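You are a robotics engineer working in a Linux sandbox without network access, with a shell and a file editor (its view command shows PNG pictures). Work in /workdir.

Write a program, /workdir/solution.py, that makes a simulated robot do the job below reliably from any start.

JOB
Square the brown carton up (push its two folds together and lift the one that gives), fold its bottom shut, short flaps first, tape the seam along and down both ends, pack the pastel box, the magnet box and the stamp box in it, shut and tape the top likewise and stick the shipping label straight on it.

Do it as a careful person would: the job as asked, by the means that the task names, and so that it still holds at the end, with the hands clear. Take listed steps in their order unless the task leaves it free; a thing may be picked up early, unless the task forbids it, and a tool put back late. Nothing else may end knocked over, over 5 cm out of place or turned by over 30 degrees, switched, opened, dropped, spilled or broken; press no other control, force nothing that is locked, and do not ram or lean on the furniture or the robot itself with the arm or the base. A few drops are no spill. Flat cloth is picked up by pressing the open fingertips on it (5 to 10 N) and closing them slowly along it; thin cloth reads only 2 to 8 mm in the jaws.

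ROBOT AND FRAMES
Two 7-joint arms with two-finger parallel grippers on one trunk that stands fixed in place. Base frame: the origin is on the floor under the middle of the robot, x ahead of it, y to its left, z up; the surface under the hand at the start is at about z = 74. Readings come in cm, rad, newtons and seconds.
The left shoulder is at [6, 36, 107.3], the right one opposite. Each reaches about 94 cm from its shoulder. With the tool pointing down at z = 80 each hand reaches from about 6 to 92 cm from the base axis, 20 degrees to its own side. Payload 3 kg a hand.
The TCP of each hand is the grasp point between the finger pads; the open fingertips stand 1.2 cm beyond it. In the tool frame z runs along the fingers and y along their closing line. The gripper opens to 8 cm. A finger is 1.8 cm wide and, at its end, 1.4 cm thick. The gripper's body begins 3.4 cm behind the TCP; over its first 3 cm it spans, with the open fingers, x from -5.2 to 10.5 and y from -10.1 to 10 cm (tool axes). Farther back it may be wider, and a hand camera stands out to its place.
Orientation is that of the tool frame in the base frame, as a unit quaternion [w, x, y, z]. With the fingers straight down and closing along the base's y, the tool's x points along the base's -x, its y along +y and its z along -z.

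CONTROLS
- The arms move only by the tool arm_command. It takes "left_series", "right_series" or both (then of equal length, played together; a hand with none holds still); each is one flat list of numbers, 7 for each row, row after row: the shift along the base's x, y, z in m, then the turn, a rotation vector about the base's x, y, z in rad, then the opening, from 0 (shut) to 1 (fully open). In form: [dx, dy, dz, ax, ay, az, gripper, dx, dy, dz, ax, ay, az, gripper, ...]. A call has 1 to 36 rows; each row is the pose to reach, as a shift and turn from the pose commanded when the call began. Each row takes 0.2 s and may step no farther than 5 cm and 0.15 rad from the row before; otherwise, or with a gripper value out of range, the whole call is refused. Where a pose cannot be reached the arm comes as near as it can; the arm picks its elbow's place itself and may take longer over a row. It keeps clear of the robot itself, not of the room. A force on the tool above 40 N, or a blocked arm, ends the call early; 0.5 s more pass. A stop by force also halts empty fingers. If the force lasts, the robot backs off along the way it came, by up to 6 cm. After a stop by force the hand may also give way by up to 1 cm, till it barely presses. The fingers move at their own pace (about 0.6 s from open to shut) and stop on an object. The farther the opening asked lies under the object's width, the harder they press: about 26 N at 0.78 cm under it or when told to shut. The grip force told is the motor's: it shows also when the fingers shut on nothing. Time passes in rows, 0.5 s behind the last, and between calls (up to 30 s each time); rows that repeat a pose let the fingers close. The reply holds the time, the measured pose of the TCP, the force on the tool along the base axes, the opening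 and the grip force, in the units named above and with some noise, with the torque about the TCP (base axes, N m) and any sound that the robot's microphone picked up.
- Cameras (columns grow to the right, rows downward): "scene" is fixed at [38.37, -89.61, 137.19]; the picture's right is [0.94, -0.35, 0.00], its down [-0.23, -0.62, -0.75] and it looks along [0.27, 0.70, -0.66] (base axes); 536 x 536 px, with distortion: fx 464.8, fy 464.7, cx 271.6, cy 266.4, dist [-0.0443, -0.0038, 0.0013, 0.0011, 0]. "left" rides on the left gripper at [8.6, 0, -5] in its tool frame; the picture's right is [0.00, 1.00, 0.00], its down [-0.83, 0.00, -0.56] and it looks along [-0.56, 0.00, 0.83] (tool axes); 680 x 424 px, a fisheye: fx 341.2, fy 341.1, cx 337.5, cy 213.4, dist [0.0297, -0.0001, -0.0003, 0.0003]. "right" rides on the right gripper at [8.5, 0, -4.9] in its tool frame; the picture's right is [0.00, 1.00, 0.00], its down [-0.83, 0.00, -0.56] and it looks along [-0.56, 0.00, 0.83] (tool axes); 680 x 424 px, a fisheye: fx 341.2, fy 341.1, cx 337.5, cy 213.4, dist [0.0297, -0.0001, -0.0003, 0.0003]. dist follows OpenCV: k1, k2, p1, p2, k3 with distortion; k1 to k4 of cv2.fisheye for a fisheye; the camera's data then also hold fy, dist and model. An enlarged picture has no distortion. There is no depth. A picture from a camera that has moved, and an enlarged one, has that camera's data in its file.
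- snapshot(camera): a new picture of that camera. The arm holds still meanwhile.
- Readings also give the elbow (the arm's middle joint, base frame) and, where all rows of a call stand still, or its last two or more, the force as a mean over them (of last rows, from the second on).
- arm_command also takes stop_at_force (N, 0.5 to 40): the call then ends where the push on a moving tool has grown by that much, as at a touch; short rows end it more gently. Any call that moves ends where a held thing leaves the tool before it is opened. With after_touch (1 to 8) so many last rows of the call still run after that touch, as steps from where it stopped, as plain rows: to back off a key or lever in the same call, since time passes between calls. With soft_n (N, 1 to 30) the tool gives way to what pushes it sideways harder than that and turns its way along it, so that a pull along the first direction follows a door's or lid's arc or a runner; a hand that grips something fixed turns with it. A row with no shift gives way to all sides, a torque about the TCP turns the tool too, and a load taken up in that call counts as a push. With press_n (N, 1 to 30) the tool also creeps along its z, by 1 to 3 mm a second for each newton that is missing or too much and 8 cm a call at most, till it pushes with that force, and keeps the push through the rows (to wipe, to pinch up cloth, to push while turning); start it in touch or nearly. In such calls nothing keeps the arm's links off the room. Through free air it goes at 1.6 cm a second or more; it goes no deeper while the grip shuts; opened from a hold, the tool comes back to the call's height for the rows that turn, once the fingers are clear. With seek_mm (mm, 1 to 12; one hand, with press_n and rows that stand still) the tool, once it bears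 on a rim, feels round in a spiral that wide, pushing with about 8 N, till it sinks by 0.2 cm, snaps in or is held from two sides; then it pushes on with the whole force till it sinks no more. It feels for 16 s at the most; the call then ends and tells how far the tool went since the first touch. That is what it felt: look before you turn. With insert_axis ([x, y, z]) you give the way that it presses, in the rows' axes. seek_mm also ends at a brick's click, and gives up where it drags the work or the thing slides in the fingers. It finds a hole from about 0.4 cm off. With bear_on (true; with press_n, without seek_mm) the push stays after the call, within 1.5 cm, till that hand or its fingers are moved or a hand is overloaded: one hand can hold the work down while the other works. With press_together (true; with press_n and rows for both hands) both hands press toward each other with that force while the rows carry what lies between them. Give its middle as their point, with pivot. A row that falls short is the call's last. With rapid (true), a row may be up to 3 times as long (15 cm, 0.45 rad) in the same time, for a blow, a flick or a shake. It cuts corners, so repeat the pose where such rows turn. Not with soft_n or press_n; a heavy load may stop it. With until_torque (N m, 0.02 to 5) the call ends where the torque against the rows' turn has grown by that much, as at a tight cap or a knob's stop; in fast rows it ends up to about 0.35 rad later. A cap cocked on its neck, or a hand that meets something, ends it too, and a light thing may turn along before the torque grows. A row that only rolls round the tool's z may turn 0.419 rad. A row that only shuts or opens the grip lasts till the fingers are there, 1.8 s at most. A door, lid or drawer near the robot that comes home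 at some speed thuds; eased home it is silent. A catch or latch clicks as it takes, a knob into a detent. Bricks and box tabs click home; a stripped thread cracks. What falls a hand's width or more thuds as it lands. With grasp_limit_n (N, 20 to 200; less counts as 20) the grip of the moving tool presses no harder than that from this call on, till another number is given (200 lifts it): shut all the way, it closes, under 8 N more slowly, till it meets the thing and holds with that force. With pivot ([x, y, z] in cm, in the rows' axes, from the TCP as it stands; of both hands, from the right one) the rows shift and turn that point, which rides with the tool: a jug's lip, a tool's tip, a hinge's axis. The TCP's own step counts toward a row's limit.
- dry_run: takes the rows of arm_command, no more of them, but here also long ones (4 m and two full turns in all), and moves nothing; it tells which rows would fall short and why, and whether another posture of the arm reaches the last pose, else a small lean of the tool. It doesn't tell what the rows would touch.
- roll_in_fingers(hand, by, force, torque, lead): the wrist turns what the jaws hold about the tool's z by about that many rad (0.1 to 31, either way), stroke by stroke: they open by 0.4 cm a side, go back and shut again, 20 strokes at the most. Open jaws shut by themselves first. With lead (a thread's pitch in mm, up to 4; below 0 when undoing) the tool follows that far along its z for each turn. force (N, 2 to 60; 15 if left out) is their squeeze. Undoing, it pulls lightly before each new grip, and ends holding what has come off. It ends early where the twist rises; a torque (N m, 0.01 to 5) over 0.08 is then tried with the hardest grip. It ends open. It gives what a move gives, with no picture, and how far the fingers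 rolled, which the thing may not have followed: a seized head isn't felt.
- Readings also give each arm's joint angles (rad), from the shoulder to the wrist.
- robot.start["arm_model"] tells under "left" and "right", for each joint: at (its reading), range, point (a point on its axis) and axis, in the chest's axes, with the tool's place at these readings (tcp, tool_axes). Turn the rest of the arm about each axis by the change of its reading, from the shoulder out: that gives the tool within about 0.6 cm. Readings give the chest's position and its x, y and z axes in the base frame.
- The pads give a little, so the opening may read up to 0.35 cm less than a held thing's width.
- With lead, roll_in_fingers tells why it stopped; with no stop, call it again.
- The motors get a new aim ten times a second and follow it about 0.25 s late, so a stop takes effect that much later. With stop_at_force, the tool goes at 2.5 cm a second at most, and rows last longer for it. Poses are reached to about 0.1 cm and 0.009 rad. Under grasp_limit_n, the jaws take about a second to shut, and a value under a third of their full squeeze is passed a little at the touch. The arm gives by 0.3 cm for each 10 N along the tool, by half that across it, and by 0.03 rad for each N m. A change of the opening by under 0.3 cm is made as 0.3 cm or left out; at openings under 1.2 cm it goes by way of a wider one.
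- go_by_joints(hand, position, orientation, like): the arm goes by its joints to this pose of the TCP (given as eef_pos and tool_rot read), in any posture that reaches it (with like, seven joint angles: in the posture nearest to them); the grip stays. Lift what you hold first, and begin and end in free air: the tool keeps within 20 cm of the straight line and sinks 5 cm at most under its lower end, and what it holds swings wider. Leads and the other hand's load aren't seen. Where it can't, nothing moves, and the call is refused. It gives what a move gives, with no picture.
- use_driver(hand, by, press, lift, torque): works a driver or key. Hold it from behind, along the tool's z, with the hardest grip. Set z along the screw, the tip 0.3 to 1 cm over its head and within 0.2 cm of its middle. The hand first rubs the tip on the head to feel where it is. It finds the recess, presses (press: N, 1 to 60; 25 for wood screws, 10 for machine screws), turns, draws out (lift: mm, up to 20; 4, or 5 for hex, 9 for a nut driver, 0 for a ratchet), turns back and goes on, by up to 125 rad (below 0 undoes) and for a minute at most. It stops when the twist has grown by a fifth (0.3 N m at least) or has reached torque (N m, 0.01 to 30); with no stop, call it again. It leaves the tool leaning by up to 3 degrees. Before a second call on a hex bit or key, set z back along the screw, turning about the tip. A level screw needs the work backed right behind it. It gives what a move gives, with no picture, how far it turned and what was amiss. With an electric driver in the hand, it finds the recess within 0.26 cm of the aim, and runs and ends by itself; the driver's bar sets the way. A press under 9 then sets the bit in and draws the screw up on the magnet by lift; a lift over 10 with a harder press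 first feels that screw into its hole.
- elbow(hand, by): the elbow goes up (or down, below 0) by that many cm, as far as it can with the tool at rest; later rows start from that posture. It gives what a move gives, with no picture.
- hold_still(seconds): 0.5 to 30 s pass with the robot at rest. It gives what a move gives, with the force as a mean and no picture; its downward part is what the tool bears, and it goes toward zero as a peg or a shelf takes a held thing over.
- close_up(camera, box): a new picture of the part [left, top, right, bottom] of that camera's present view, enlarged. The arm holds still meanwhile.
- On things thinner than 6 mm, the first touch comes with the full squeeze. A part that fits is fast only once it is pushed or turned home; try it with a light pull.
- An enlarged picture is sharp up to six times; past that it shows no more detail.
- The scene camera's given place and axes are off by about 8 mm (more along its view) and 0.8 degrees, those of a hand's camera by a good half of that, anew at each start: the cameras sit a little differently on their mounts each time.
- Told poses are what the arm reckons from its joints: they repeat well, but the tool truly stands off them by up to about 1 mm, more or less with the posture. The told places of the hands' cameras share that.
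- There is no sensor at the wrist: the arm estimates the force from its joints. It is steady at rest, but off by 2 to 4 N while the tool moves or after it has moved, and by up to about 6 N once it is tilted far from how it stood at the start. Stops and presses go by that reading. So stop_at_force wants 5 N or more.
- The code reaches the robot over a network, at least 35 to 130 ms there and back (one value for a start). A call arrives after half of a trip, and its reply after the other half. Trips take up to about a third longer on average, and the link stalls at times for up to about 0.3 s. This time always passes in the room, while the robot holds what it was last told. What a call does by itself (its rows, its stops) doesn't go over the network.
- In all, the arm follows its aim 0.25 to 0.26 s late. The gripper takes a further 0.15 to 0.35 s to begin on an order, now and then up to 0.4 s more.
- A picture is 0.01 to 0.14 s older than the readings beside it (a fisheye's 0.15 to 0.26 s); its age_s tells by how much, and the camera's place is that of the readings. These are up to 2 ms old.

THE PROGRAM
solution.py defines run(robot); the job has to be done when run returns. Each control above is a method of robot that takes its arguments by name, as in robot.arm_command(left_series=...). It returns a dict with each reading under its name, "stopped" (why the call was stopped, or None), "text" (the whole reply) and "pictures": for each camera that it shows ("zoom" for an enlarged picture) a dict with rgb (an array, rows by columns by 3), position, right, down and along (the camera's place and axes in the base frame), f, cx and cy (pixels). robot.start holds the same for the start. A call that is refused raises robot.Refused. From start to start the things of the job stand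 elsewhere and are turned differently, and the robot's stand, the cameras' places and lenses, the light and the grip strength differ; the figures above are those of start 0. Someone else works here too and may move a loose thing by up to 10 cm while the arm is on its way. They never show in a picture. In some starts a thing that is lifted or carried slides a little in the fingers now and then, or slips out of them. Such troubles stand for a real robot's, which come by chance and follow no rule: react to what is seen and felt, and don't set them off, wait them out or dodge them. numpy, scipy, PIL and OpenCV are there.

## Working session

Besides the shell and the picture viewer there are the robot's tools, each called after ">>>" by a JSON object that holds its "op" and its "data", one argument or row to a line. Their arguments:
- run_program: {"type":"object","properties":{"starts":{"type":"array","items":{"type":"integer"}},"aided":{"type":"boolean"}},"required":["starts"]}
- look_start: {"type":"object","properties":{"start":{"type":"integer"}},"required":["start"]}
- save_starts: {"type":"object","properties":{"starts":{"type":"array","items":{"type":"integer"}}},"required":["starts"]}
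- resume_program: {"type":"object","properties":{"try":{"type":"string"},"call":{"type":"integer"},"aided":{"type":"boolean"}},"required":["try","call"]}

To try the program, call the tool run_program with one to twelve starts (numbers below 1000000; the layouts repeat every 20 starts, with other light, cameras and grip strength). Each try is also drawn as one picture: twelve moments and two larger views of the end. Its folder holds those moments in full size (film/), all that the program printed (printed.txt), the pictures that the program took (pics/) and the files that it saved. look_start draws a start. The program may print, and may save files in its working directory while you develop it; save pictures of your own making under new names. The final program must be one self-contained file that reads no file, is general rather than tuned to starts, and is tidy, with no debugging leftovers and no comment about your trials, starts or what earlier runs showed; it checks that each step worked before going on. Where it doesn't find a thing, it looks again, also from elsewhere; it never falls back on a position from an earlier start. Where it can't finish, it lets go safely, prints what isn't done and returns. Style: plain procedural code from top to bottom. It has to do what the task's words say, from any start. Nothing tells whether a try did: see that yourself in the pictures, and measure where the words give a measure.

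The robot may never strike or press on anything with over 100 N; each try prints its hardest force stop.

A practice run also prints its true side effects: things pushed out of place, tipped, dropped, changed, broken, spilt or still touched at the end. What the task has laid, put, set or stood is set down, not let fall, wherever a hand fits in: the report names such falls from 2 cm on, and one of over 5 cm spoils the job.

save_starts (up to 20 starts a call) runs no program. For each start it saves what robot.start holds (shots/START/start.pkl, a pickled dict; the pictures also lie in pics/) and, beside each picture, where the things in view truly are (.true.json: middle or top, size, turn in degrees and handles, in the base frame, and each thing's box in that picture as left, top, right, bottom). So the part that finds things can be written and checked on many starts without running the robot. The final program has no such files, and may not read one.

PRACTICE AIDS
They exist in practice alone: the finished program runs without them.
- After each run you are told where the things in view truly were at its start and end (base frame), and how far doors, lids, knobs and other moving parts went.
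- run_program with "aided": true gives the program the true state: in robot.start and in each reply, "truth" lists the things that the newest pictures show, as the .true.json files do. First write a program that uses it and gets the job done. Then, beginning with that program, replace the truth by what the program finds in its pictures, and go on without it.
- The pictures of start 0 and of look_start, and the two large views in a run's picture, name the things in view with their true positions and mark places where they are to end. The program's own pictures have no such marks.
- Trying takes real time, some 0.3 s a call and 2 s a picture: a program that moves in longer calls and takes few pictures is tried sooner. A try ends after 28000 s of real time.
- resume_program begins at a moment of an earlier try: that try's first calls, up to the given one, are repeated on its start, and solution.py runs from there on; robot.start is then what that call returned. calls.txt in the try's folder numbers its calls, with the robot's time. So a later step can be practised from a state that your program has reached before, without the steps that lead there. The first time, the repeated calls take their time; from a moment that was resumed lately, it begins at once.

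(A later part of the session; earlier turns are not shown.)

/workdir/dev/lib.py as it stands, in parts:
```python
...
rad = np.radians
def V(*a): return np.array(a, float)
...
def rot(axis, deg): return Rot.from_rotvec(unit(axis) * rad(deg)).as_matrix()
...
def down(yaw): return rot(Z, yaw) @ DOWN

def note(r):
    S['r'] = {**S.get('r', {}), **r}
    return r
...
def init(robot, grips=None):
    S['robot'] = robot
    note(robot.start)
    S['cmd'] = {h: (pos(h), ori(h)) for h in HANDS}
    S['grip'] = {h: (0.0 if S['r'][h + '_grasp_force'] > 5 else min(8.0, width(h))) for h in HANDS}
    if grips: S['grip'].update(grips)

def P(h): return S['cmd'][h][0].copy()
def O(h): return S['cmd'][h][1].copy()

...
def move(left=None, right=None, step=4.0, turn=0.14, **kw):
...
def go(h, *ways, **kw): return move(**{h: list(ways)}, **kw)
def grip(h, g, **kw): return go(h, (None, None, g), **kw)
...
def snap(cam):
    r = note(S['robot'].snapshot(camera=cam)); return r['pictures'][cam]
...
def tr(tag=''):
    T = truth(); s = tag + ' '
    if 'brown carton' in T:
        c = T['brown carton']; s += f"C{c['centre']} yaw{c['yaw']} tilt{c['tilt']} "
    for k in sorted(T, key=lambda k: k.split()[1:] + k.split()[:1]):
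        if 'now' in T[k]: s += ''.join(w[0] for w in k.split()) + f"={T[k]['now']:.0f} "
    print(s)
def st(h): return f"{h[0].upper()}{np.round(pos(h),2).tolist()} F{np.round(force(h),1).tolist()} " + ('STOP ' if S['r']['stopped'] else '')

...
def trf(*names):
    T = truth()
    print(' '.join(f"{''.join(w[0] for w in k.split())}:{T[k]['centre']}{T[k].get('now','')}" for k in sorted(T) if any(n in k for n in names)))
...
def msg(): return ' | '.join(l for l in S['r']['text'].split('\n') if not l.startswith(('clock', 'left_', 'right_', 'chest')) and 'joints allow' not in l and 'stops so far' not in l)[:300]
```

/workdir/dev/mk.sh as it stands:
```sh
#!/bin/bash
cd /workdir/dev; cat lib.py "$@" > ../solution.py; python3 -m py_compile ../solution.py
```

>>> {"op": "resume_program", "data": {
  "try": "runs/013_start12",
  "call": 18,
  "aided": true
}}

```text
start 12: the program ran to its end; ended at 54 s after 11 calls; force stops 0; side effects: none; picture: runs/014_start12/film.png
truly, at the start (base frame, cm): brown carton middle [45.3, -21.1, 74.2], turned -91.0 degrees; pastel box middle [35.9, 8.7, 75.3], turned -77.0 degrees; brown carton inside top [40.8, -21.0, 81.8], turned -91.0 degrees; magnet box middle [46.0, -1.3, 75.6], turned 80.0 degrees; stamp box middle [59.0, -2.4, 75.8], turned 85.0 degrees; shipping label middle [51.2, 12.8, 81.5], turned -90.0 degrees; brown carton back top flap middle [53.8, -36.3, 75.1], turned to 0.0 degrees (shut 90.0, open 0.0); brown carton back wall middle [44.9, -36.1, 75.1], turned to 178.0 degrees (shut 90.0, open 0.0); carton leaflet middle [76.6, -24.3, 87.3], turned -90.0 degrees; brown carton right wall middle [44.9, -39.6, 74.4], turned to 2.0 degrees (shut 90.0, open 0.0); brown carton front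 top flap middle [54.1, -21.3, 74.2], turned to 0.0 degrees (shut 90.0, open 0.0); brown carton left top flap middle [53.8, -17.8, 74.8], turned to 0.0 degrees (shut 90.0, open 0.0); label feeder middle [53.8, 12.8, 77.7], turned -90.0 degrees; brown carton left wall middle [45.3, -17.6, 74.8], turned to 2.0 degrees (shut 90.0, open 0.0); brown carton back bottom flap middle [36.1, -35.9, 75.1], turned to 0.0 degrees (shut 90.0, open 0.0); brown carton right bottom flap middle [36.4, -39.4, 74.4], turned to -0.0 degrees (shut 90.0, open 0.0)
truly, at the end (base frame, cm): brown carton middle [42.4, -24.3, 86.6], turned -90.0 degrees; pastel box middle [35.9, 8.7, 75.3], turned -77.0 degrees; brown carton inside top [50.0, -24.2, 91.1], turned -90.0 degrees; magnet box middle [46.0, -1.3, 75.6], turned 80.0 degrees; stamp box middle [59.0, -2.4, 75.8], turned 85.0 degrees; shipping label middle [51.2, 12.8, 81.5], turned -90.0 degrees; brown carton left bottom flap middle [50.0, -13.0, 95.1], turned to -1.4 degrees (shut 90.0, open 0.0); brown carton right bottom flap middle [50.1, -35.5, 95.1], turned to -0.0 degrees (shut 90.0, open 0.0); brown carton front bottom flap middle [42.3, -24.3, 95.5], turned to -0.5 degrees (shut 90.0, open 0.0); brown carton back bottom flap middle [57.7, -24.3, 95.5], turned to -0.2 degrees (shut 90.0, open 0.0); brown carton left wall middle [50.0, -13.1, 86.6], turned to 89.4 degrees (shut 90.0, open 0.0); brown carton right wall middle [50.1, -35.5, 86.6], turned to 89.4 degrees (shut 90.0, open 0.0); brown carton back wall middle [57.7, -24.3, 86.6], turned to 90.6 degrees (shut 90.0, open 0.0); brown carton left top flap middle [50.0, -13.1, 78.2], turned to 0.0 degrees (shut 90.0, open 0.0); brown carton right top flap middle [50.1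, -35.5, 78.2], turned to 0.0 degrees (shut 90.0, open 0.0); brown carton front top flap middle [42.4, -24.3, 77.8], turned to 0.2 degrees (shut 90.0, open 0.0)
truly, parts that move: brown carton back top flap turns from 90 (shut) to 0 (open) degrees: 0 at the start, 0 to 0 on the way, 0 at the end; brown carton back wall turns from 90 (shut) to 0 (open) degrees: 178 at the start, 45 to 178 on the way, 90.6 at the end; brown carton right wall turns from 90 (shut) to 0 (open) degrees: 2 at the start, 2 to 135 on the way, 89.4 at the end; brown carton front top flap turns from 90 (shut) to 0 (open) degrees: 0 at the start, 0 to 0.4 on the way, 0.2 at the end; brown carton left top flap turns from 90 (shut) to 0 (open) degrees: 0 at the start, 0 to 0 on the way, 0 at the end; brown carton left wall turns from 90 (shut) to 0 (open) degrees: 2 at the start, 2 to 135 on the way, 89.4 at the end; brown carton back bottom flap turns from 90 (shut) to 0 (open) degrees: 0 at the start, -6.7 to 0.6 on the way, -0.2 at the end; brown carton right bottom flap turns from 90 (shut) to 0 (open) degrees: -0 at the start, -0 to -0 on the way, -0 at the end
R[42.89, -29.11, 98.15] F[-1.4, 0.6, 0.5]  [0.09, -0.38, -0.05, 2.74, 0.56, 0.85, -1.93] 
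R[42.89, -29.11, 98.06] F[-3.5, 0.9, -0.6] 0.32 C[42.8, -21.8, 86.7] yaw-89.0 tilt90 bbf=0 fbf=1 lbf=0 rbf=-0 btf=0 ftf=0 ltf=0 bw=113 lw=67 rw=67 
90 L[57.71, -15.98, 98.44] F[-1.0, -1.5, -1.0] R[42.37, -31.97, 98.47] F[0.7, 0.3, -0.8]  C[42.3, -24.6, 87.1] yaw-90.0 tilt91 bbf=1 fbf=-1 lbf=0 rbf=-0 ftf=0 ltf=0 rtf=0 bw=87 lw=93 rw=93 
120 L[56.53, -12.31, 98.43] F[-0.2, -5.1, -2.1] R[43.42, -35.72, 98.47] F[1.4, 4.4, -0.6]  C[43.4, -28.3, 87.1] yaw-90.0 tilt91 bbf=0 fbf=-2 lbf=0 rbf=-0 ftf=0 ltf=0 rtf=0 bw=57 lw=123 rw=123 
140 L[54.73, -10.81, 98.47] F[-0.5, -17.1, -2.5] R[44.98, -37.21, 98.42] F[0.7, 16.4, 0.5]  C[44.6, -29.9, 87.0] yaw-87.0 tilt90 bbf=-0 fbf=-1 lbf=-2 rbf=-0 ftf=0 ltf=0 rtf=0 bw=45 lw=135 rw=135 
160 L[52.43, -9.82, 98.51] F[0.6, -26.6, -1.0] R[47.15, -38.05, 98.31] F[-2.6, 26.4, -1.6]  C[45.8, -30.7, 87.0] yaw-75.0 tilt90 bbf=-7 fbf=-6 lbf=-2 rbf=-0 ftf=0 ltf=0 rtf=0 bw=45 lw=135 rw=135 
160 L[57.68, -16.19, 98.3] F[-0.6, 1.1, -1.6] R[42.35, -31.71, 98.26] F[-1.4, -0.1, -2.1]  C[42.3, -24.2, 86.9] yaw-90.0 tilt90 bbf=0 fbf=-0 lbf=-2 rbf=-0 ftf=0 ltf=0 rtf=0 bw=90 lw=90 rw=90 
 C[42.4, -24.3, 86.6] yaw-90.0 tilt90 bbf=-0 fbf=-0 lbf=-1 rbf=-0 ftf=0 ltf=0 rtf=0 bw=91 lw=89 rw=89 
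bw:[57.7, -24.3, 86.6]90.6 lw:[50.0, -13.1, 86.6]89.4 rw:[50.1, -35.5, 86.6]89.4
```

```bash
cd /workdir/dev; sed -n 19,30p ../runs/014_start12/calls.txt; cat > e8.py <<'EOF'
TABLE=74.0
def run(robot):
    init(robot,{'left':0,'right':0})
    grip('right',3); go('right',(P('right')-O('right')[:,2]*8,),(V(52,-48,112),down(90),8))
    c0=V(50,-24.2,0); c1=V(48,-22,0); p0=P('left'); R0=O('left')
    W=[(p0+Z*1,)]+[(c0+(c1-c0)*f/90+rot(Z,f)@(p0-c0)+Z*1,rot(Z,f)@R0) for f in range(15,91,15)]
    W.append((W[-1][0]-Z*1.1,))
    go('left',*W,step=2); grip('left',3); go('left',(P('left')-O('left')[:,2]*8,)); snap('scene'); tr(); trf('wall')
    xc,yc=48,-22; rim=91.6
    RL=rot(X,-15)@down(-90); RR=rot(X,8)@down(90)
    def tip(s,a,r,R,gap=0):
        q=V(xc+s*(11+0.35*np.cos(rad(a))+gap-r*np.sin(rad(a))),yc,rim+r*np.cos(rad(a))+0.35*np.sin(rad(a)))
        return q+X*s*5.4-R[:,2]*1.2,R,8
    l=tip(-1,0,5.5,RL,1); r=tip(1,0,5.5,RR,1)
    move(left=[(l[0]+Z*6,RL,8),l],right=[(r[0]+Z*10,RR,8),r]); print(st('left'),st('right'),msg())
    for a in [15,30,45,60,75,90,105,120,135]:
        rr=min(5.5,3.9/np.sin(rad(min(a,90))))
        move(left=[tip(-1,a,rr,RL)],right=[tip(1,a,rr,RR)],step=1); tr(f'{a} '+st('left')+st('right')+msg())
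    snap('scene')
    move(left=[(P('left')+Z*14,)],right=[(P('right')+Z*14,)],step=2); snap('scene'); tr(); trf('wall')
    note(robot.hold_still(seconds=10)); tr()
EOF
./mk.sh e8.py
```

```text
19 42.0 s arm_command
20 43.2 s arm_command
21 44.6 s arm_command
22 46.0 s arm_command
23 47.4 s arm_command
24 48.9 s arm_command
25 49.0 s snapshot
26 51.2 s arm_command
27 52.5 s arm_command
28 54.2 s arm_command
29 54.4 s snapshot
```

>>> {"op": "resume_program", "data": {
  "try": "runs/014_start12",
  "call": 26,
  "aided": true
}}

```text
start 12: the program ran to its end; ended at 86 s after 20 calls; force stops 0; side effects: none; picture: runs/015_start12/film.png
truly, at the start (base frame, cm): brown carton middle [45.3, -21.1, 74.2], turned -91.0 degrees; pastel box middle [35.9, 8.7, 75.3], turned -77.0 degrees; brown carton inside top [40.8, -21.0, 81.8], turned -91.0 degrees; magnet box middle [46.0, -1.3, 75.6], turned 80.0 degrees; stamp box middle [59.0, -2.4, 75.8], turned 85.0 degrees; shipping label middle [51.2, 12.8, 81.5], turned -90.0 degrees; brown carton back top flap middle [53.8, -36.3, 75.1], turned to 0.0 degrees (shut 90.0, open 0.0); brown carton back wall middle [44.9, -36.1, 75.1], turned to 178.0 degrees (shut 90.0, open 0.0); carton leaflet middle [76.6, -24.3, 87.3], turned -90.0 degrees; brown carton right wall middle [44.9, -39.6, 74.4], turned to 2.0 degrees (shut 90.0, open 0.0); brown carton front top flap middle [54.1, -21.3, 74.2], turned to 0.0 degrees (shut 90.0, open 0.0); brown carton left top flap middle [53.8, -17.8, 74.8], turned to 0.0 degrees (shut 90.0, open 0.0); label feeder middle [53.8, 12.8, 77.7], turned -90.0 degrees; brown carton left wall middle [45.3, -17.6, 74.8], turned to 2.0 degrees (shut 90.0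, open 0.0); brown carton back bottom flap middle [36.1, -35.9, 75.1], turned to 0.0 degrees (shut 90.0, open 0.0); brown carton right bottom flap middle [36.4, -39.4, 74.4], turned to -0.0 degrees (shut 90.0, open 0.0)
truly, at the end (base frame, cm): brown carton middle [47.4, -29.9, 86.6], turned -1.0 degrees; pastel box middle [35.9, 8.7, 75.3], turned -77.0 degrees; brown carton inside top [47.5, -22.2, 91.1], turned -1.0 degrees; magnet box middle [46.0, -1.3, 75.6], turned 80.0 degrees; stamp box middle [59.0, -2.4, 75.8], turned 85.0 degrees; shipping label middle [51.2, 12.8, 81.5], turned -90.0 degrees; brown carton left bottom flap middle [40.2, -22.2, 92.4], turned to 72.8 degrees (shut 90.0, open 0.0); brown carton right bottom flap middle [55.3, -22.2, 92.4], turned to 73.1 degrees (shut 90.0, open 0.0); brown carton front bottom flap middle [47.4, -30.0, 95.5], turned to -1.4 degrees (shut 90.0, open 0.0); brown carton back bottom flap middle [48.1, -14.4, 95.5], turned to -1.5 degrees (shut 90.0, open 0.0); brown carton left wall middle [36.6, -22.0, 86.6], turned to 88.1 degrees (shut 90.0, open 0.0); brown carton right wall middle [58.9, -22.4, 86.6], turned to 88.1 degrees (shut 90.0, open 0.0); brown carton back wall middle [48.1, -14.5, 86.6], turned to 91.9 degrees (shut 90.0, open 0.0); brown carton left top flap middle [36.6, -22.0, 78.2], turned to 0.0 degrees (shut 90.0, open 0.0); brown carton right top flap middle [58.9, -22.4, 78.2], turned to 0.0 degrees (shut 90.0, open 0.0); carton leaflet middle [76.6, -24.3, 87.3], turned -90.0 degrees
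truly, parts that move: brown carton back top flap turns from 90 (shut) to 0 (open) degrees: 0 at the start, 0 to 0 on the way, -0 at the end; brown carton back wall turns from 90 (shut) to 0 (open) degrees: 178 at the start, 45 to 178 on the way, 91.9 at the end; brown carton right wall turns from 90 (shut) to 0 (open) degrees: 2 at the start, 2 to 135 on the way, 88.1 at the end; brown carton front top flap turns from 90 (shut) to 0 (open) degrees: 0 at the start, 0 to 0.5 on the way, 0.5 at the end; brown carton left top flap turns from 90 (shut) to 0 (open) degrees: 0 at the start, 0 to 0 on the way, 0 at the end; brown carton left wall turns from 90 (shut) to 0 (open) degrees: 2 at the start, 2 to 135 on the way, 88.1 at the end; brown carton back bottom flap turns from 90 (shut) to 0 (open) degrees: 0 at the start, -6.7 to 0.6 on the way, -1.5 at the end; brown carton right bottom flap turns from 90 (shut) to 0 (open) degrees: -0 at the start, -0 to 141.3 on the way, 73.1 at the end
 C[45.7, -29.6, 86.6] yaw0.0 tilt90 bbf=-0 fbf=-0 lbf=-1 rbf=-0 btf=-0 ftf=0 ltf=0 bw=99 lw=81 rw=81 
bw:[48.0, -14.4, 86.6]99.1 lw:[35.7, -21.9, 86.6]80.9 rw:[58.0, -22.0, 86.6]80.9
L[30.46, -21.96, 99.78] F[-1.7, 1.2, 25.7]  R[65.74, -22.15, 98.37] F[-0.1, -0.1, -0.6]  
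15 L[32.55, -21.79, 98.06] F[-6.7, -1.7, -1.3] R[63.33, -22.14, 98.18] F[3.8, -0.8, -1.4]  C[47.4, -29.9, 86.7] yaw0.0 tilt90 bbf=-0 fbf=-0 lbf=13 rbf=14 ltf=0 rtf=0 bw=94 lw=86 rw=86 
30 L[33.91, -21.85, 97.65] F[-7.7, -0.6, 1.9] R[62.08, -22.2, 97.71] F[4.7, -1.4, -0.8]  C[47.5, -30.0, 86.7] yaw-1.0 tilt90 bbf=-0 fbf=-0 lbf=27 rbf=28 ltf=0 rtf=0 bw=94 lw=86 rw=86 
45 L[35.0, -21.82, 96.84] F[-7.3, -0.6, 1.2] R[60.88, -22.19, 97.01] F[4.3, -0.1, 0.0]  C[47.2, -29.9, 86.6] yaw-1.0 tilt90 bbf=-0 fbf=-0 lbf=42 rbf=41 ltf=0 rtf=0 bw=94 lw=86 rw=86 
60 L[35.5, -21.81, 95.64] F[0.6, -1.2, 7.6] R[60.63, -22.14, 95.65] F[-2.1, -0.5, 6.4]  C[47.2, -29.9, 86.6] yaw-1.0 tilt90 bbf=-2 fbf=-2 lbf=55 rbf=53 ltf=0 rtf=0 bw=94 lw=86 rw=86 
75 L[35.7, -21.79, 94.73] F[2.7, -1.5, 11.5] R[60.54, -22.12, 94.66] F[-2.8, 1.2, 9.7]  C[47.2, -29.9, 86.6] yaw-1.0 tilt90 bbf=-3 fbf=-3 lbf=64 rbf=63 ltf=0 rtf=0 bw=94 lw=86 rw=86 
90 L[35.81, -21.82, 93.87] F[2.4, 0.2, 14.9] R[60.47, -22.16, 93.79] F[-2.3, -1.2, 12.6]  C[47.3, -29.9, 86.6] yaw-2.0 tilt90 bbf=-4 fbf=-5 lbf=73 rbf=72 ltf=0 rtf=0 bw=94 lw=86 rw=86 
105 L[35.75, -21.71, 92.36] F[3.2, 0.8, 7.0] R[60.48, -22.2, 92.49] F[-3.7, -1.9, 7.7]  C[47.4, -29.9, 86.6] yaw-2.0 tilt90 bbf=-2 fbf=-1 lbf=99 rbf=95 ltf=0 rtf=0 bw=93 lw=87 rw=87 
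120 L[35.41, -21.7, 91.33] F[3.6, -1.8, 6.4] R[60.82, -22.2, 91.42] F[-3.6, -0.2, 6.7]  C[47.4, -29.9, 86.6] yaw-2.0 tilt90 bbf=-2 fbf=-1 lbf=121 rbf=120 ltf=0 rtf=0 bw=93 lw=87 rw=87 
135 L[34.85, -21.71, 90.47] F[3.4, -0.5, 7.2] R[61.3, -22.14, 90.56] F[-4.2, -1.1, 5.9]  C[47.4, -29.9, 86.6] yaw-2.0 tilt90 bbf=-2 fbf=-1 lbf=141 rbf=141 ltf=0 rtf=0 bw=93 lw=87 rw=87 
 C[47.4, -29.9, 86.6] yaw-1.0 tilt90 bbf=-2 fbf=-1 lbf=73 rbf=73 ltf=0 rtf=0 bw=92 lw=88 rw=88 
bw:[48.1, -14.5, 86.6]91.9 lw:[36.6, -22.0, 86.6]88.1 rw:[58.9, -22.4, 86.6]88.1
 C[47.4, -29.9, 86.6] yaw-1.0 tilt90 bbf=-2 fbf=-1 lbf=73 rbf=73 ltf=0 rtf=0 bw=92 lw=88 rw=88
```

```bash
cd /workdir; ls; ls dev runs; cat dev/lib.py; cat dev/mk.sh
```

```text
__pycache__
dev
pics
runs
shots
solution.py
start0
dev:
e1.py
e2.py
e3.py
e4.py
e5.py
e6.py
e7.py
e8.py
k1.py
kin.py
lay.py
lib.py
mk.sh
mont.py
ov.py
util.py

runs:
002_start0
003_start0
004_start0
005_start0
006_start0
006_start16
007_start12
008_start12
009_start12
010_start12
011_start12
012_start12
013_start12
014_start12
015_start12
import numpy as np
import cv2
from scipy.spatial.transform import Rotation as Rot

S = {}
HANDS = ('left', 'right')
X, Y, Z = np.eye(3)
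rad = np.radians
def V(*a): return np.array(a, float)
def unit(v): v = np.asarray(v, float); return v / np.linalg.norm(v)
def rot(axis, deg): return Rot.from_rotvec(unit(axis) * rad(deg)).as_matrix()
def quat_R(q): return Rot.from_quat([q[1], q[2], q[3], q[0]]).as_matrix()
def R_quat(R): q = Rot.from_matrix(R).as_quat(); return [q[3], q[0], q[1], q[2]]
def rotvec(R): return Rot.from_matrix(R).as_rotvec()
def frame(z, x):
    z = unit(z); x = unit(np.asarray(x, float) - z * np.dot(x, z))
    return np.column_stack([x, np.cross(z, x), z])
DOWN = frame(-Z, -X)
def down(yaw): return rot(Z, yaw) @ DOWN

def note(r):
    S['r'] = {**S.get('r', {}), **r}
    return r
def pos(h): return V(*S['r'][h + '_eef_pos'])
def ori(h): return quat_R(S['r'][h + '_tool_rot'])
def force(h): return V(*S['r'][h + '_contact_force'])
def width(h): return S['r'][h + '_gripper_width']
def joints(h): return V(*S['r'][h + '_joint angles'])
def init(robot, grips=None):
    S['robot'] = robot
    note(robot.start)
    S['cmd'] = {h: (pos(h), ori(h)) for h in HANDS}
    S['grip'] = {h: (0.0 if S['r'][h + '_grasp_force'] > 5 else min(8.0, width(h))) for h in HANDS}
    if grips: S['grip'].update(grips)

def P(h): return S['cmd'][h][0].copy()
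def O(h): return S['cmd'][h][1].copy()

def expand(ways, step, turn):
    """ways: {hand: [(p, R, grip)...]} of equal length -> rows of poses."""
    out = {h: [] for h in ways}
    last = {h: (P(h), O(h), S['grip'][h]) for h in ways}
    for i in range(len(next(iter(ways.values())))):
        n = 1
        goal = {}
        for h in ways:
            w = tuple(ways[h][i]) + (None,) * 3
            goal[h] = tuple(last[h][k] if w[k] is None else w[k] for k in range(3))
            n = max(n, int(np.ceil(np.linalg.norm(goal[h][0] - last[h][0]) / step - 1e-6)),
                    int(np.ceil(np.linalg.norm(rotvec(goal[h][1] @ last[h][1].T)) / turn - 1e-6)))
        for h in ways:
            p0, R0, g0 = last[h]; p1, R1, g1 = goal[h]
            a = rotvec(R1 @ R0.T)
            for k in range(1, n + 1):
                t = k / n
                out[h].append((p0 + (p1 - p0) * t, Rot.from_rotvec(a * t).as_matrix() @ R0, g1))
            last[h] = goal[h]
    return out

def series(h, rows):
    p0, R0 = S['cmd'][h]
    return [float(v) for p, R, g in rows for v in (*((p - p0) / 100), *rotvec(R @ R0.T), min(1.0, max(0.0, g / 8.0)))]

def move(left=None, right=None, step=4.0, turn=0.14, **kw):
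    ways = {h: w for h, w in (('left', left), ('right', right)) if w}
    rows = expand(ways, step, turn)
    n = len(next(iter(rows.values())))
    for i in range(0, n, 36):
        part = {h: rows[h][i:i + 36] for h in rows}
        r = note(S['robot'].arm_command(**{h + '_series': series(h, part[h]) for h in part}, **kw))
        for h in part:
            S['grip'][h] = part[h][-1][2]
            S['cmd'][h] = part[h][-1][:2]
            off = np.linalg.norm(pos(h) - P(h))
            if r['stopped'] or 'press_n' in kw or 'soft_n' in kw or off > 2.0:
                S['cmd'][h] = (pos(h), ori(h))
        if S.get('verbose'): print(brief())
        if r['stopped']:
            break
    return r

def go(h, *ways, **kw): return move(**{h: list(ways)}, **kw)
def grip(h, g, **kw): return go(h, (None, None, g), **kw)
def brief():
    r = S['r']
    s = f"t={r['clock']:.1f} "
    for h in HANDS:
        s += f"{h[0].upper()} p={np.round(pos(h),1).tolist()} e={np.round(pos(h)-P(h),1).tolist()} F={np.round(force(h),1).tolist()} w={width(h):.2f} "
    extra = [l for l in r['text'].split('\n') if not l.startswith(('clock', 'left_', 'right_', 'chest'))]
    return s + (f" STOP {r['stopped']}" if r['stopped'] else '') + ' ' + ' | '.join(extra)[:400]
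def snap(cam):
    r = note(S['robot'].snapshot(camera=cam)); return r['pictures'][cam]
def zoom(cam, box):
    r = note(S['robot'].close_up(camera=cam, box=[int(b) for b in box])); return r['pictures']['zoom']
CAM_P = V(8.6, 0, -5); CAM_R = np.column_stack([V(0, 1, 0), unit(V(-0.8277, 0, -0.5611)), unit(V(-0.5611, 0, 0.8277))])
def look_pose(eye, target, up):
    """Tool pose that puts the hand camera at eye, looking at target, picture's up along up."""
    a = unit(V(*target) - V(*eye)); d = -unit(V(*up) - a * np.dot(up, a))
    R = np.column_stack([np.cross(d, a), d, a]) @ CAM_R.T
    return V(*eye) - R @ CAM_P, R
def truth(r=None):
    return {t['name'].replace('brown carton ', ''): t for t in (r or S['r']).get('truth', [])}
def tr(tag=''):
    T = truth(); s = tag + ' '
    if 'brown carton' in T:
        c = T['brown carton']; s += f"C{c['centre']} yaw{c['yaw']} tilt{c['tilt']} "
    for k in sorted(T, key=lambda k: k.split()[1:] + k.split()[:1]):
        if 'now' in T[k]: s += ''.join(w[0] for w in k.split()) + f"={T[k]['now']:.0f} "
    print(s)
def st(h): return f"{h[0].upper()}{np.round(pos(h),2).tolist()} F{np.round(force(h),1).tolist()} " + ('STOP ' if S['r']['stopped'] else '')

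def project(pic, pts):
    d = np.asarray(pts, float) - pic['position']
    x, y, z = d @ pic['right'], d @ pic['down'], d @ pic['along']
    k = pic.get('dist')
    if pic.get('model') == 'fisheye':
        r = np.hypot(x, y) + 1e-9
        t = np.arctan2(r, z); t2 = t * t
        s = t * (1 + t2 * (k[0] + t2 * (k[1] + t2 * (k[2] + t2 * k[3])))) / r
        a, b = x * s, y * s
        bad = t > 1.25
    else:
        bad = z < 1
        z = np.maximum(z, 1)
        a, b = x / z, y / z
        if k is not None:
            r2 = a * a + b * b
            bad = bad | (r2 > 2)
            s = 1 + r2 * (k[0] + r2 * (k[1] + r2 * k[4]))
            a, b = a * s + 2 * k[2] * a * b + k[3] * (r2 + 2 * a * a), b * s + k[2] * (r2 + 2 * b * b) + 2 * k[3] * a * b
    uv = np.stack([pic['cx'] + pic['f'] * a, pic['cy'] + pic.get('fy', pic['f']) * b], -1)
    return np.where(np.asarray(bad)[..., None], -1e4, uv)
def sample(pic, pts):
    uv = project(pic, pts).astype(np.float32)
    return cv2.remap(pic['rgb'], uv[..., 0], uv[..., 1], cv2.INTER_LINEAR)
def plan_view(pic, z, x0, x1, y0, y1, res):
    """rows run from x1 down to x0, columns from y1 to y0"""
    xs = np.arange(x1, x0, -res); ys = np.arange(y1, y0, -res)
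    g = np.stack(np.broadcast_arrays(xs[:, None], ys[None, :], float(z)), -1)
    return sample(pic, g)
def goj(h, p, R, like=None):
    kw = {} if like is None else {'like': [float(v) for v in like]}
    r = note(S['robot'].go_by_joints(hand=h, position=[float(v) for v in p], orientation=[float(v) for v in R_quat(R)], **kw))
    S['cmd'][h] = (pos(h), ori(h)) if r['stopped'] else (V(*p), R)
    return r
def trf(*names):
    T = truth()
    print(' '.join(f"{''.join(w[0] for w in k.split())}:{T[k]['centre']}{T[k].get('now','')}" for k in sorted(T) if any(n in k for n in names)))
def jt(h): return np.round(joints(h),2).tolist()
def msg(): return ' | '.join(l for l in S['r']['text'].split('\n') if not l.startswith(('clock', 'left_', 'right_', 'chest')) and 'joints allow' not in l and 'stops so far' not in l)[:300]
#!/bin/bash
cd /workdir/dev; cat lib.py "$@" > ../solution.py; python3 -m py_compile ../solution.py
```

```bash
cd /workdir/dev; for f in e2.py e6.py e7.py e8.py e5.py util.py mont.py kin.py; do echo "=== $f"; cat $f; done
```

```text
=== e2.py
TABLE=74.0
def fold_poses(xc,sB,zB,af,ar,tl,trr,sq):
    A=V(xc,sB+22*np.cos(rad(af)),zB+22*np.sin(rad(af))); C=V(xc,sB-15*np.cos(rad(ar)),zB+15*np.sin(rad(ar)))
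    th=af+ar; u=unit(A-C)
    bis=V(0,np.cos(rad((af-ar)/2)),np.sin(rad((af-ar)/2)))
    out=0.35*np.sin(rad(th/2))
    RL=rot(X,-tl)@down(-90); RR=rot(X,trr)@down(90)
    pl=A+bis*out-u*sq-RL@V(-0.92,0,0.9); pr=C-bis*out+u*sq-RR@V(-0.92,0,0.55)
    return (pl,RL),(pr,RR)
def run(robot):
    init(robot)
    sB=(P('left')[1]+P('right')[1])/2-3.5; xc=45
    steps=[(3,0,0,0,0.6,0.1),(6,0,0,0,0.6,0.15),(13,0,0,0,0.6,0.15),(18,6,0,0,0.3,0.1),(24,16,0,0,0.2,0.2),(32,28,0,5,0.2,0.2),(45,45,5,12,0.15,0.2),(54,54,9,16,0.15,0.2),(62.5,62.5,14,20,0.15,0.2),(50,58,11,16,0.15,0.0),(36,54,11,12,0.15,0.0),(22,54,13,10,0.15,0.0),(10,56,15,8,0.15,0.0),(2,58,15,8,0.15,0.1)]
    L,Rr=zip(*[fold_poses(xc,sB,TABLE+0.35+up,af,ar,tl,trr,sq) for af,ar,tl,trr,sq,up in steps])
    move(left=L[:9],right=Rr[:9],step=1.0); tr(st('left')+st('right'))
    for l,r in zip(L[9:],Rr[9:]):
        move(left=[l],right=[r],step=1.0); tr(st('left')+st('right'))
    move(left=[(P('left')+V(0,1.5,0.5),),(P('left')+V(0,6,20),)],right=[(P('right')+V(0,-5,-2),),(P('right')+V(0,-12,12),)],step=2); snap('scene'); tr(); trf('back','front')
=== e6.py
TABLE=74.0
def run(robot):
    init(robot)
    a=30; z=V(np.cos(rad(a)),-np.sin(rad(a)),0); R=frame(z,Y)
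    g=V(32.65+1.2,-20.0,87.9)
    move(left=[(V(32,-12,100),down(-60),3),(g-6*z,R,3),(g,R,3)],right=[(V(40,-50,110),down(90),3),(None,),(None,)]); print(st('left'),jt('left'),msg())
    grip('left',0); tr(st('left')+str(width('left')))
    xc,yc=50,-24
    th=62.5
    def gl(th): return V(xc+(15*np.sin(rad(th))+0.35)/2,yc+8-7.5*np.cos(rad(th)),TABLE+24.1)
    def gr(th): return V(xc-(15*np.sin(rad(th))+0.35)/2,yc-8+7.5*np.cos(rad(th)),TABLE+24.1)
    W=[]
    for f in range(15,91,15):
        p=g+(gl(th)-g)*f/90; p[2]=TABLE+24.1*np.sin(rad(f))+13.9*np.cos(rad(f))+2
        W.append((p,rot(Y,f)@R))
    go('left',*W,step=3); tr(st('left')); trf('wall')
    go('left',(gl(th)+Z*0.1,),step=1); snap('scene'); tr(st('left')); trf('wall','front bottom')
    RR=rot(X,25)@down(90)
    go('right',(gr(th)-RR[:,2]*6,RR,4),(gr(th),RR,4)); print(st('right'),jt('right'),msg())
    grip('right',0); tr(st('right')+str(width('right')))
    for t in [90,120,140,160]:
        ts=np.linspace(th,t,5)[1:]; th=t
        move(left=[(gl(k)+Z*.4,) for k in ts],right=[(gr(k)+Z*.4,) for k in ts],step=2); tr(f"{t} "+st('left')+st('right'))
    snap('scene')
    ts=np.linspace(160,88,9)[1:]
    move(left=[(gl(k)+Z*.2,) for k in ts],right=[(gr(k)+Z*.2,) for k in ts],step=2); tr(f"{t} "+st('left')+st('right'))
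    move(left=[(None,None,3)],right=[(None,None,3)])
    move(left=[(P('left')-O('left')[:,2]*8,)],right=[(P('right')-O('right')[:,2]*8,)]); snap('scene'); tr(); trf('wall')
=== e7.py
TABLE=74.0
def run(robot):
    init(robot)
    a=30; z=V(np.cos(rad(a)),-np.sin(rad(a)),0); R=frame(z,Y)
    g=V(32.65+1.2,-20.0,87.9)
    xc,yc=50,-24
    th=65
    def gl(th): return V(xc+(15*np.sin(rad(th))+0.35)/2,yc+8-7.5*np.cos(rad(th)),TABLE+24.1)
    def gr(th): return V(xc-(15*np.sin(rad(th))+0.35)/2,yc-8+7.5*np.cos(rad(th)),TABLE+24.1)
    RR=rot(X,25)@down(90)
    go('right',(gr(67.7)-RR[:,2]*6,RR,4),(gr(67.7),RR,4)); print(st('right'),jt('right'),msg())
    grip('right',0); tr(st('right')+str(width('right')))
    for t in [90,120,140,160]:
        ts=np.linspace(th,t,5)[1:]; th=t
        move(left=[(gl(k)+Z*.4,) for k in ts],right=[(gr(k)+Z*.4,) for k in ts],step=2); tr(f"{t} "+st('left')+st('right'))
    snap('scene')
    ts=np.linspace(160,88,9)[1:]
    move(left=[(gl(k)+Z*.2,) for k in ts],right=[(gr(k)+Z*.2,) for k in ts],step=2); tr(f"{t} "+st('left')+st('right'))
    move(left=[(None,None,3)],right=[(None,None,3)])
    move(left=[(P('left')-O('left')[:,2]*8,)],right=[(P('right')-O('right')[:,2]*8,)]); snap('scene'); tr(); trf('wall')
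=== e8.py
TABLE=74.0
def run(robot):
    init(robot,{'left':0,'right':0})
    grip('right',3); go('right',(P('right')-O('right')[:,2]*8,),(V(52,-48,112),down(90),8))
    c0=V(50,-24.2,0); c1=V(48,-22,0); p0=P('left'); R0=O('left')
    W=[(p0+Z*1,)]+[(c0+(c1-c0)*f/90+rot(Z,f)@(p0-c0)+Z*1,rot(Z,f)@R0) for f in range(15,91,15)]
    W.append((W[-1][0]-Z*1.1,))
    go('left',*W,step=2); grip('left',3); go('left',(P('left')-O('left')[:,2]*8,)); snap('scene'); tr(); trf('wall')
    xc,yc=48,-22; rim=91.6
    RL=rot(X,-15)@down(-90); RR=rot(X,8)@down(90)
    def tip(s,a,r,R,gap=0):
        q=V(xc+s*(11+0.35*np.cos(rad(a))+gap-r*np.sin(rad(a))),yc,rim+r*np.cos(rad(a))+0.35*np.sin(rad(a)))
        return q+X*s*5.4-R[:,2]*1.2,R,8
    l=tip(-1,0,5.5,RL,1); r=tip(1,0,5.5,RR,1)
    move(left=[(l[0]+Z*6,RL,8),l],right=[(r[0]+Z*10,RR,8),r]); print(st('left'),st('right'),msg())
    for a in [15,30,45,60,75,90,105,120,135]:
        rr=min(5.5,3.9/np.sin(rad(min(a,90))))
        move(left=[tip(-1,a,rr,RL)],right=[tip(1,a,rr,RR)],step=1); tr(f'{a} '+st('left')+st('right')+msg())
    snap('scene')
    move(left=[(P('left')+Z*14,)],right=[(P('right')+Z*14,)],step=2); snap('scene'); tr(); trf('wall')
    note(robot.hold_still(seconds=10)); tr()
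=== e5.py
def run(robot):
    init(robot)
    c=V(47.9,-60.6,76.9); G=rot(Z,10)
    g=lambda *a: c+G@V(*a)
    go('right',look_pose(g(13,-3,20),g(13,-3,0),-G[:,0]))
    zoom('right',[237,113,437,313])
    go('right',look_pose(g(-3,-2,30),g(-3,-2,0),-G[:,0]))
    zoom('right',[137,13,537,413])
    R=down(10)
    go('right',(g(-6,-1.7,8),R),(g(-6,-1.7,0.0),R))
    print(st('right'))
    grip('right',0); print(brief(), S['r']['right_grasp_force'])
    snap('right'); print(truth().get('red tape gun'))
    go('right',(g(-6,-1.7,10),R),step=1.5)
    r=note(robot.hold_still(seconds=1)); print(st('right'), r['right_wrist_torque'], width('right')); print(truth().get('red tape gun'))
    snap('scene'); print(truth().get('red tape gun'))
=== util.py
from lib import *
import json,glob
def load(f):
    c=json.load(open(f[:-4]+'.json'))
    for k in ('position','right','down','along'): c[k]=np.array(c[k])
    c['rgb']=np.ascontiguousarray(cv2.imread(f)[...,::-1]); return c
def save(im,f='/workdir/pics/m.png'): cv2.imwrite(f,np.ascontiguousarray(im[...,::-1]))
def rect(pic,o,a,b,ra,rb,res,grid=1):
    """columns along a, rows along -b"""
    A=np.arange(ra[0],ra[1],res); B=np.arange(rb[1],rb[0],-res)
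    im=np.ascontiguousarray(sample(pic,o+A[None,:,None]*a+B[:,None,None]*b))
    if grid:
        for u in range(int(np.ceil(ra[0])),int(ra[1])+1,grid):
            for v in range(int(np.ceil(rb[0])),int(rb[1])+1,grid):
                big=(u%5==0 and v%5==0)
                cv2.circle(im,(int(round((u-ra[0])/res)),int(round((rb[1]-v)/res))),2 if big else 1,(255,0,255) if big else (0,0,255),-1)
                if big: cv2.putText(im,f'{u},{v}',(int((u-ra[0])/res)+3,int((rb[1]-v)/res)-3),0,0.35,(0,255,0),1)
    return im
=== mont.py
import sys,glob
from PIL import Image, ImageDraw
# usage: mont.py cols width files...
cols=int(sys.argv[1]); w=int(sys.argv[2]); fs=sys.argv[3:]
ims=[Image.open(f).convert('RGB') for f in fs]
ims=[im.resize((w,int(im.size[1]*w/im.size[0])),Image.LANCZOS) for im in ims]
rows=[ims[i:i+cols] for i in range(0,len(ims),cols)]
H=[max(i.size[1] for i in r) for r in rows]
W=Image.new('RGB',(cols*w,sum(H)))
y=0;k=0
for r,h in zip(rows,H):
    for j,im in enumerate(r):
        W.paste(im,(j*w,y)); ImageDraw.Draw(W).text((j*w+3,y+3),fs[k].split('/')[-1][:-4],fill=(0,255,255)); k+=1
    y+=h
W.save('/workdir/pics/m.png'); print(W.size)
=== kin.py
from lib import *
import pickle
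AM=pickle.load(open('/workdir/shots/0/start.pkl','rb'))['arm_model']
CH=V(0,0,107.3)
def _r(a,t):
    K=np.array([[0,-a[2],a[1]],[a[2],0,-a[0]],[-a[1],a[0],0]]); return np.eye(3)+np.sin(t)*K+(1-np.cos(t))*K@K
MD={h:dict(at=V(*AM[h]['at']),pt=np.array(AM[h]['point'])+CH,ax=np.array([unit(a) for a in AM[h]['axis']]),tcp=V(*AM[h]['tcp'])+CH,R=np.array(AM[h]['tool_axes']).T,rng=np.array(AM[h]['range'])) for h in HANDS}
def fk(h,q):
    m=MD[h]; R=np.eye(3); t=np.zeros(3); pts=[]; axs=[]
    for i in range(7):
        pts.append(R@m['pt'][i]+t); axs.append(R@m['ax'][i])
        Ri=_r(m['ax'][i],q[i]-m['at'][i]); t=R@(m['pt'][i]-Ri@m['pt'][i])+t; R=R@Ri
    return R@m['tcp']+t,R@m['R'],np.array(pts),np.array(axs)
def ik(h,p,R,q0,it=60,null=0.05):
    q=V(*q0); rng=MD[h]['rng']; mid=rng.mean(1); half=(rng[:,1]-rng[:,0])/2
    for k in range(it):
        pp,RR,pts,axs=fk(h,q)
        e=np.r_[(p-pp)/30,rotvec(R@RR.T)]
        J=np.vstack([np.cross(axs,pp-pts).T/30,axs.T])
        Ji=J.T@np.linalg.inv(J@J.T+1e-3*np.eye(6))
        g=-((q-mid)/half)**5
        d=Ji@e+(np.eye(7)-np.linalg.pinv(J)@J)@g*(null if k<it-8 else 0)
        n=np.abs(d).max()
        q=np.clip(q+d*min(1,0.3/max(n,1e-9)),rng[:,0],rng[:,1])
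        if n<1e-4: break
    pp,RR,pts,axs=fk(h,q)
    return q,np.linalg.norm(p-pp)+30*np.linalg.norm(rotvec(R@RR.T))
HOME={'left':V(0.6,0.4,0.1,1.7,0,1.0,0.6),'right':V(0.1,0.1,0,2.1,0,1.0,0.1)}
def follow(h,poses,q0=None,show=True):
    q=HOME[h] if q0 is None else q0; res=[]
    p0,R0,_,_=fk(h,q)
    for w in poses:
        p,R=w[0],w[1]
        a=rotvec(R@R0.T); n=int(max(1,np.linalg.norm(p-p0)/4,np.linalg.norm(a)/0.15)); worst=0; mm=9
        for k in range(1,n+1):
            q,e=ik(h,p0+(p-p0)*k/n,Rot.from_rotvec(a*k/n).as_matrix()@R0,q,it=20); worst=max(worst,e)
            rng=MD[h]['rng']; mm=min(mm,np.minimum(q-rng[:,0],rng[:,1]-q).min())
        _,_,pts,_=fk(h,q)
        if show: print(h[0],np.round(p,0),'q',np.round(q,2),f'err {worst:.1f} margin {mm:.2f} wrist',np.round(pts[4],0),'elbow',np.round(pts[3],0))
        res.append((q,worst,mm,pts)); p0,R0=p,R
    return res
```

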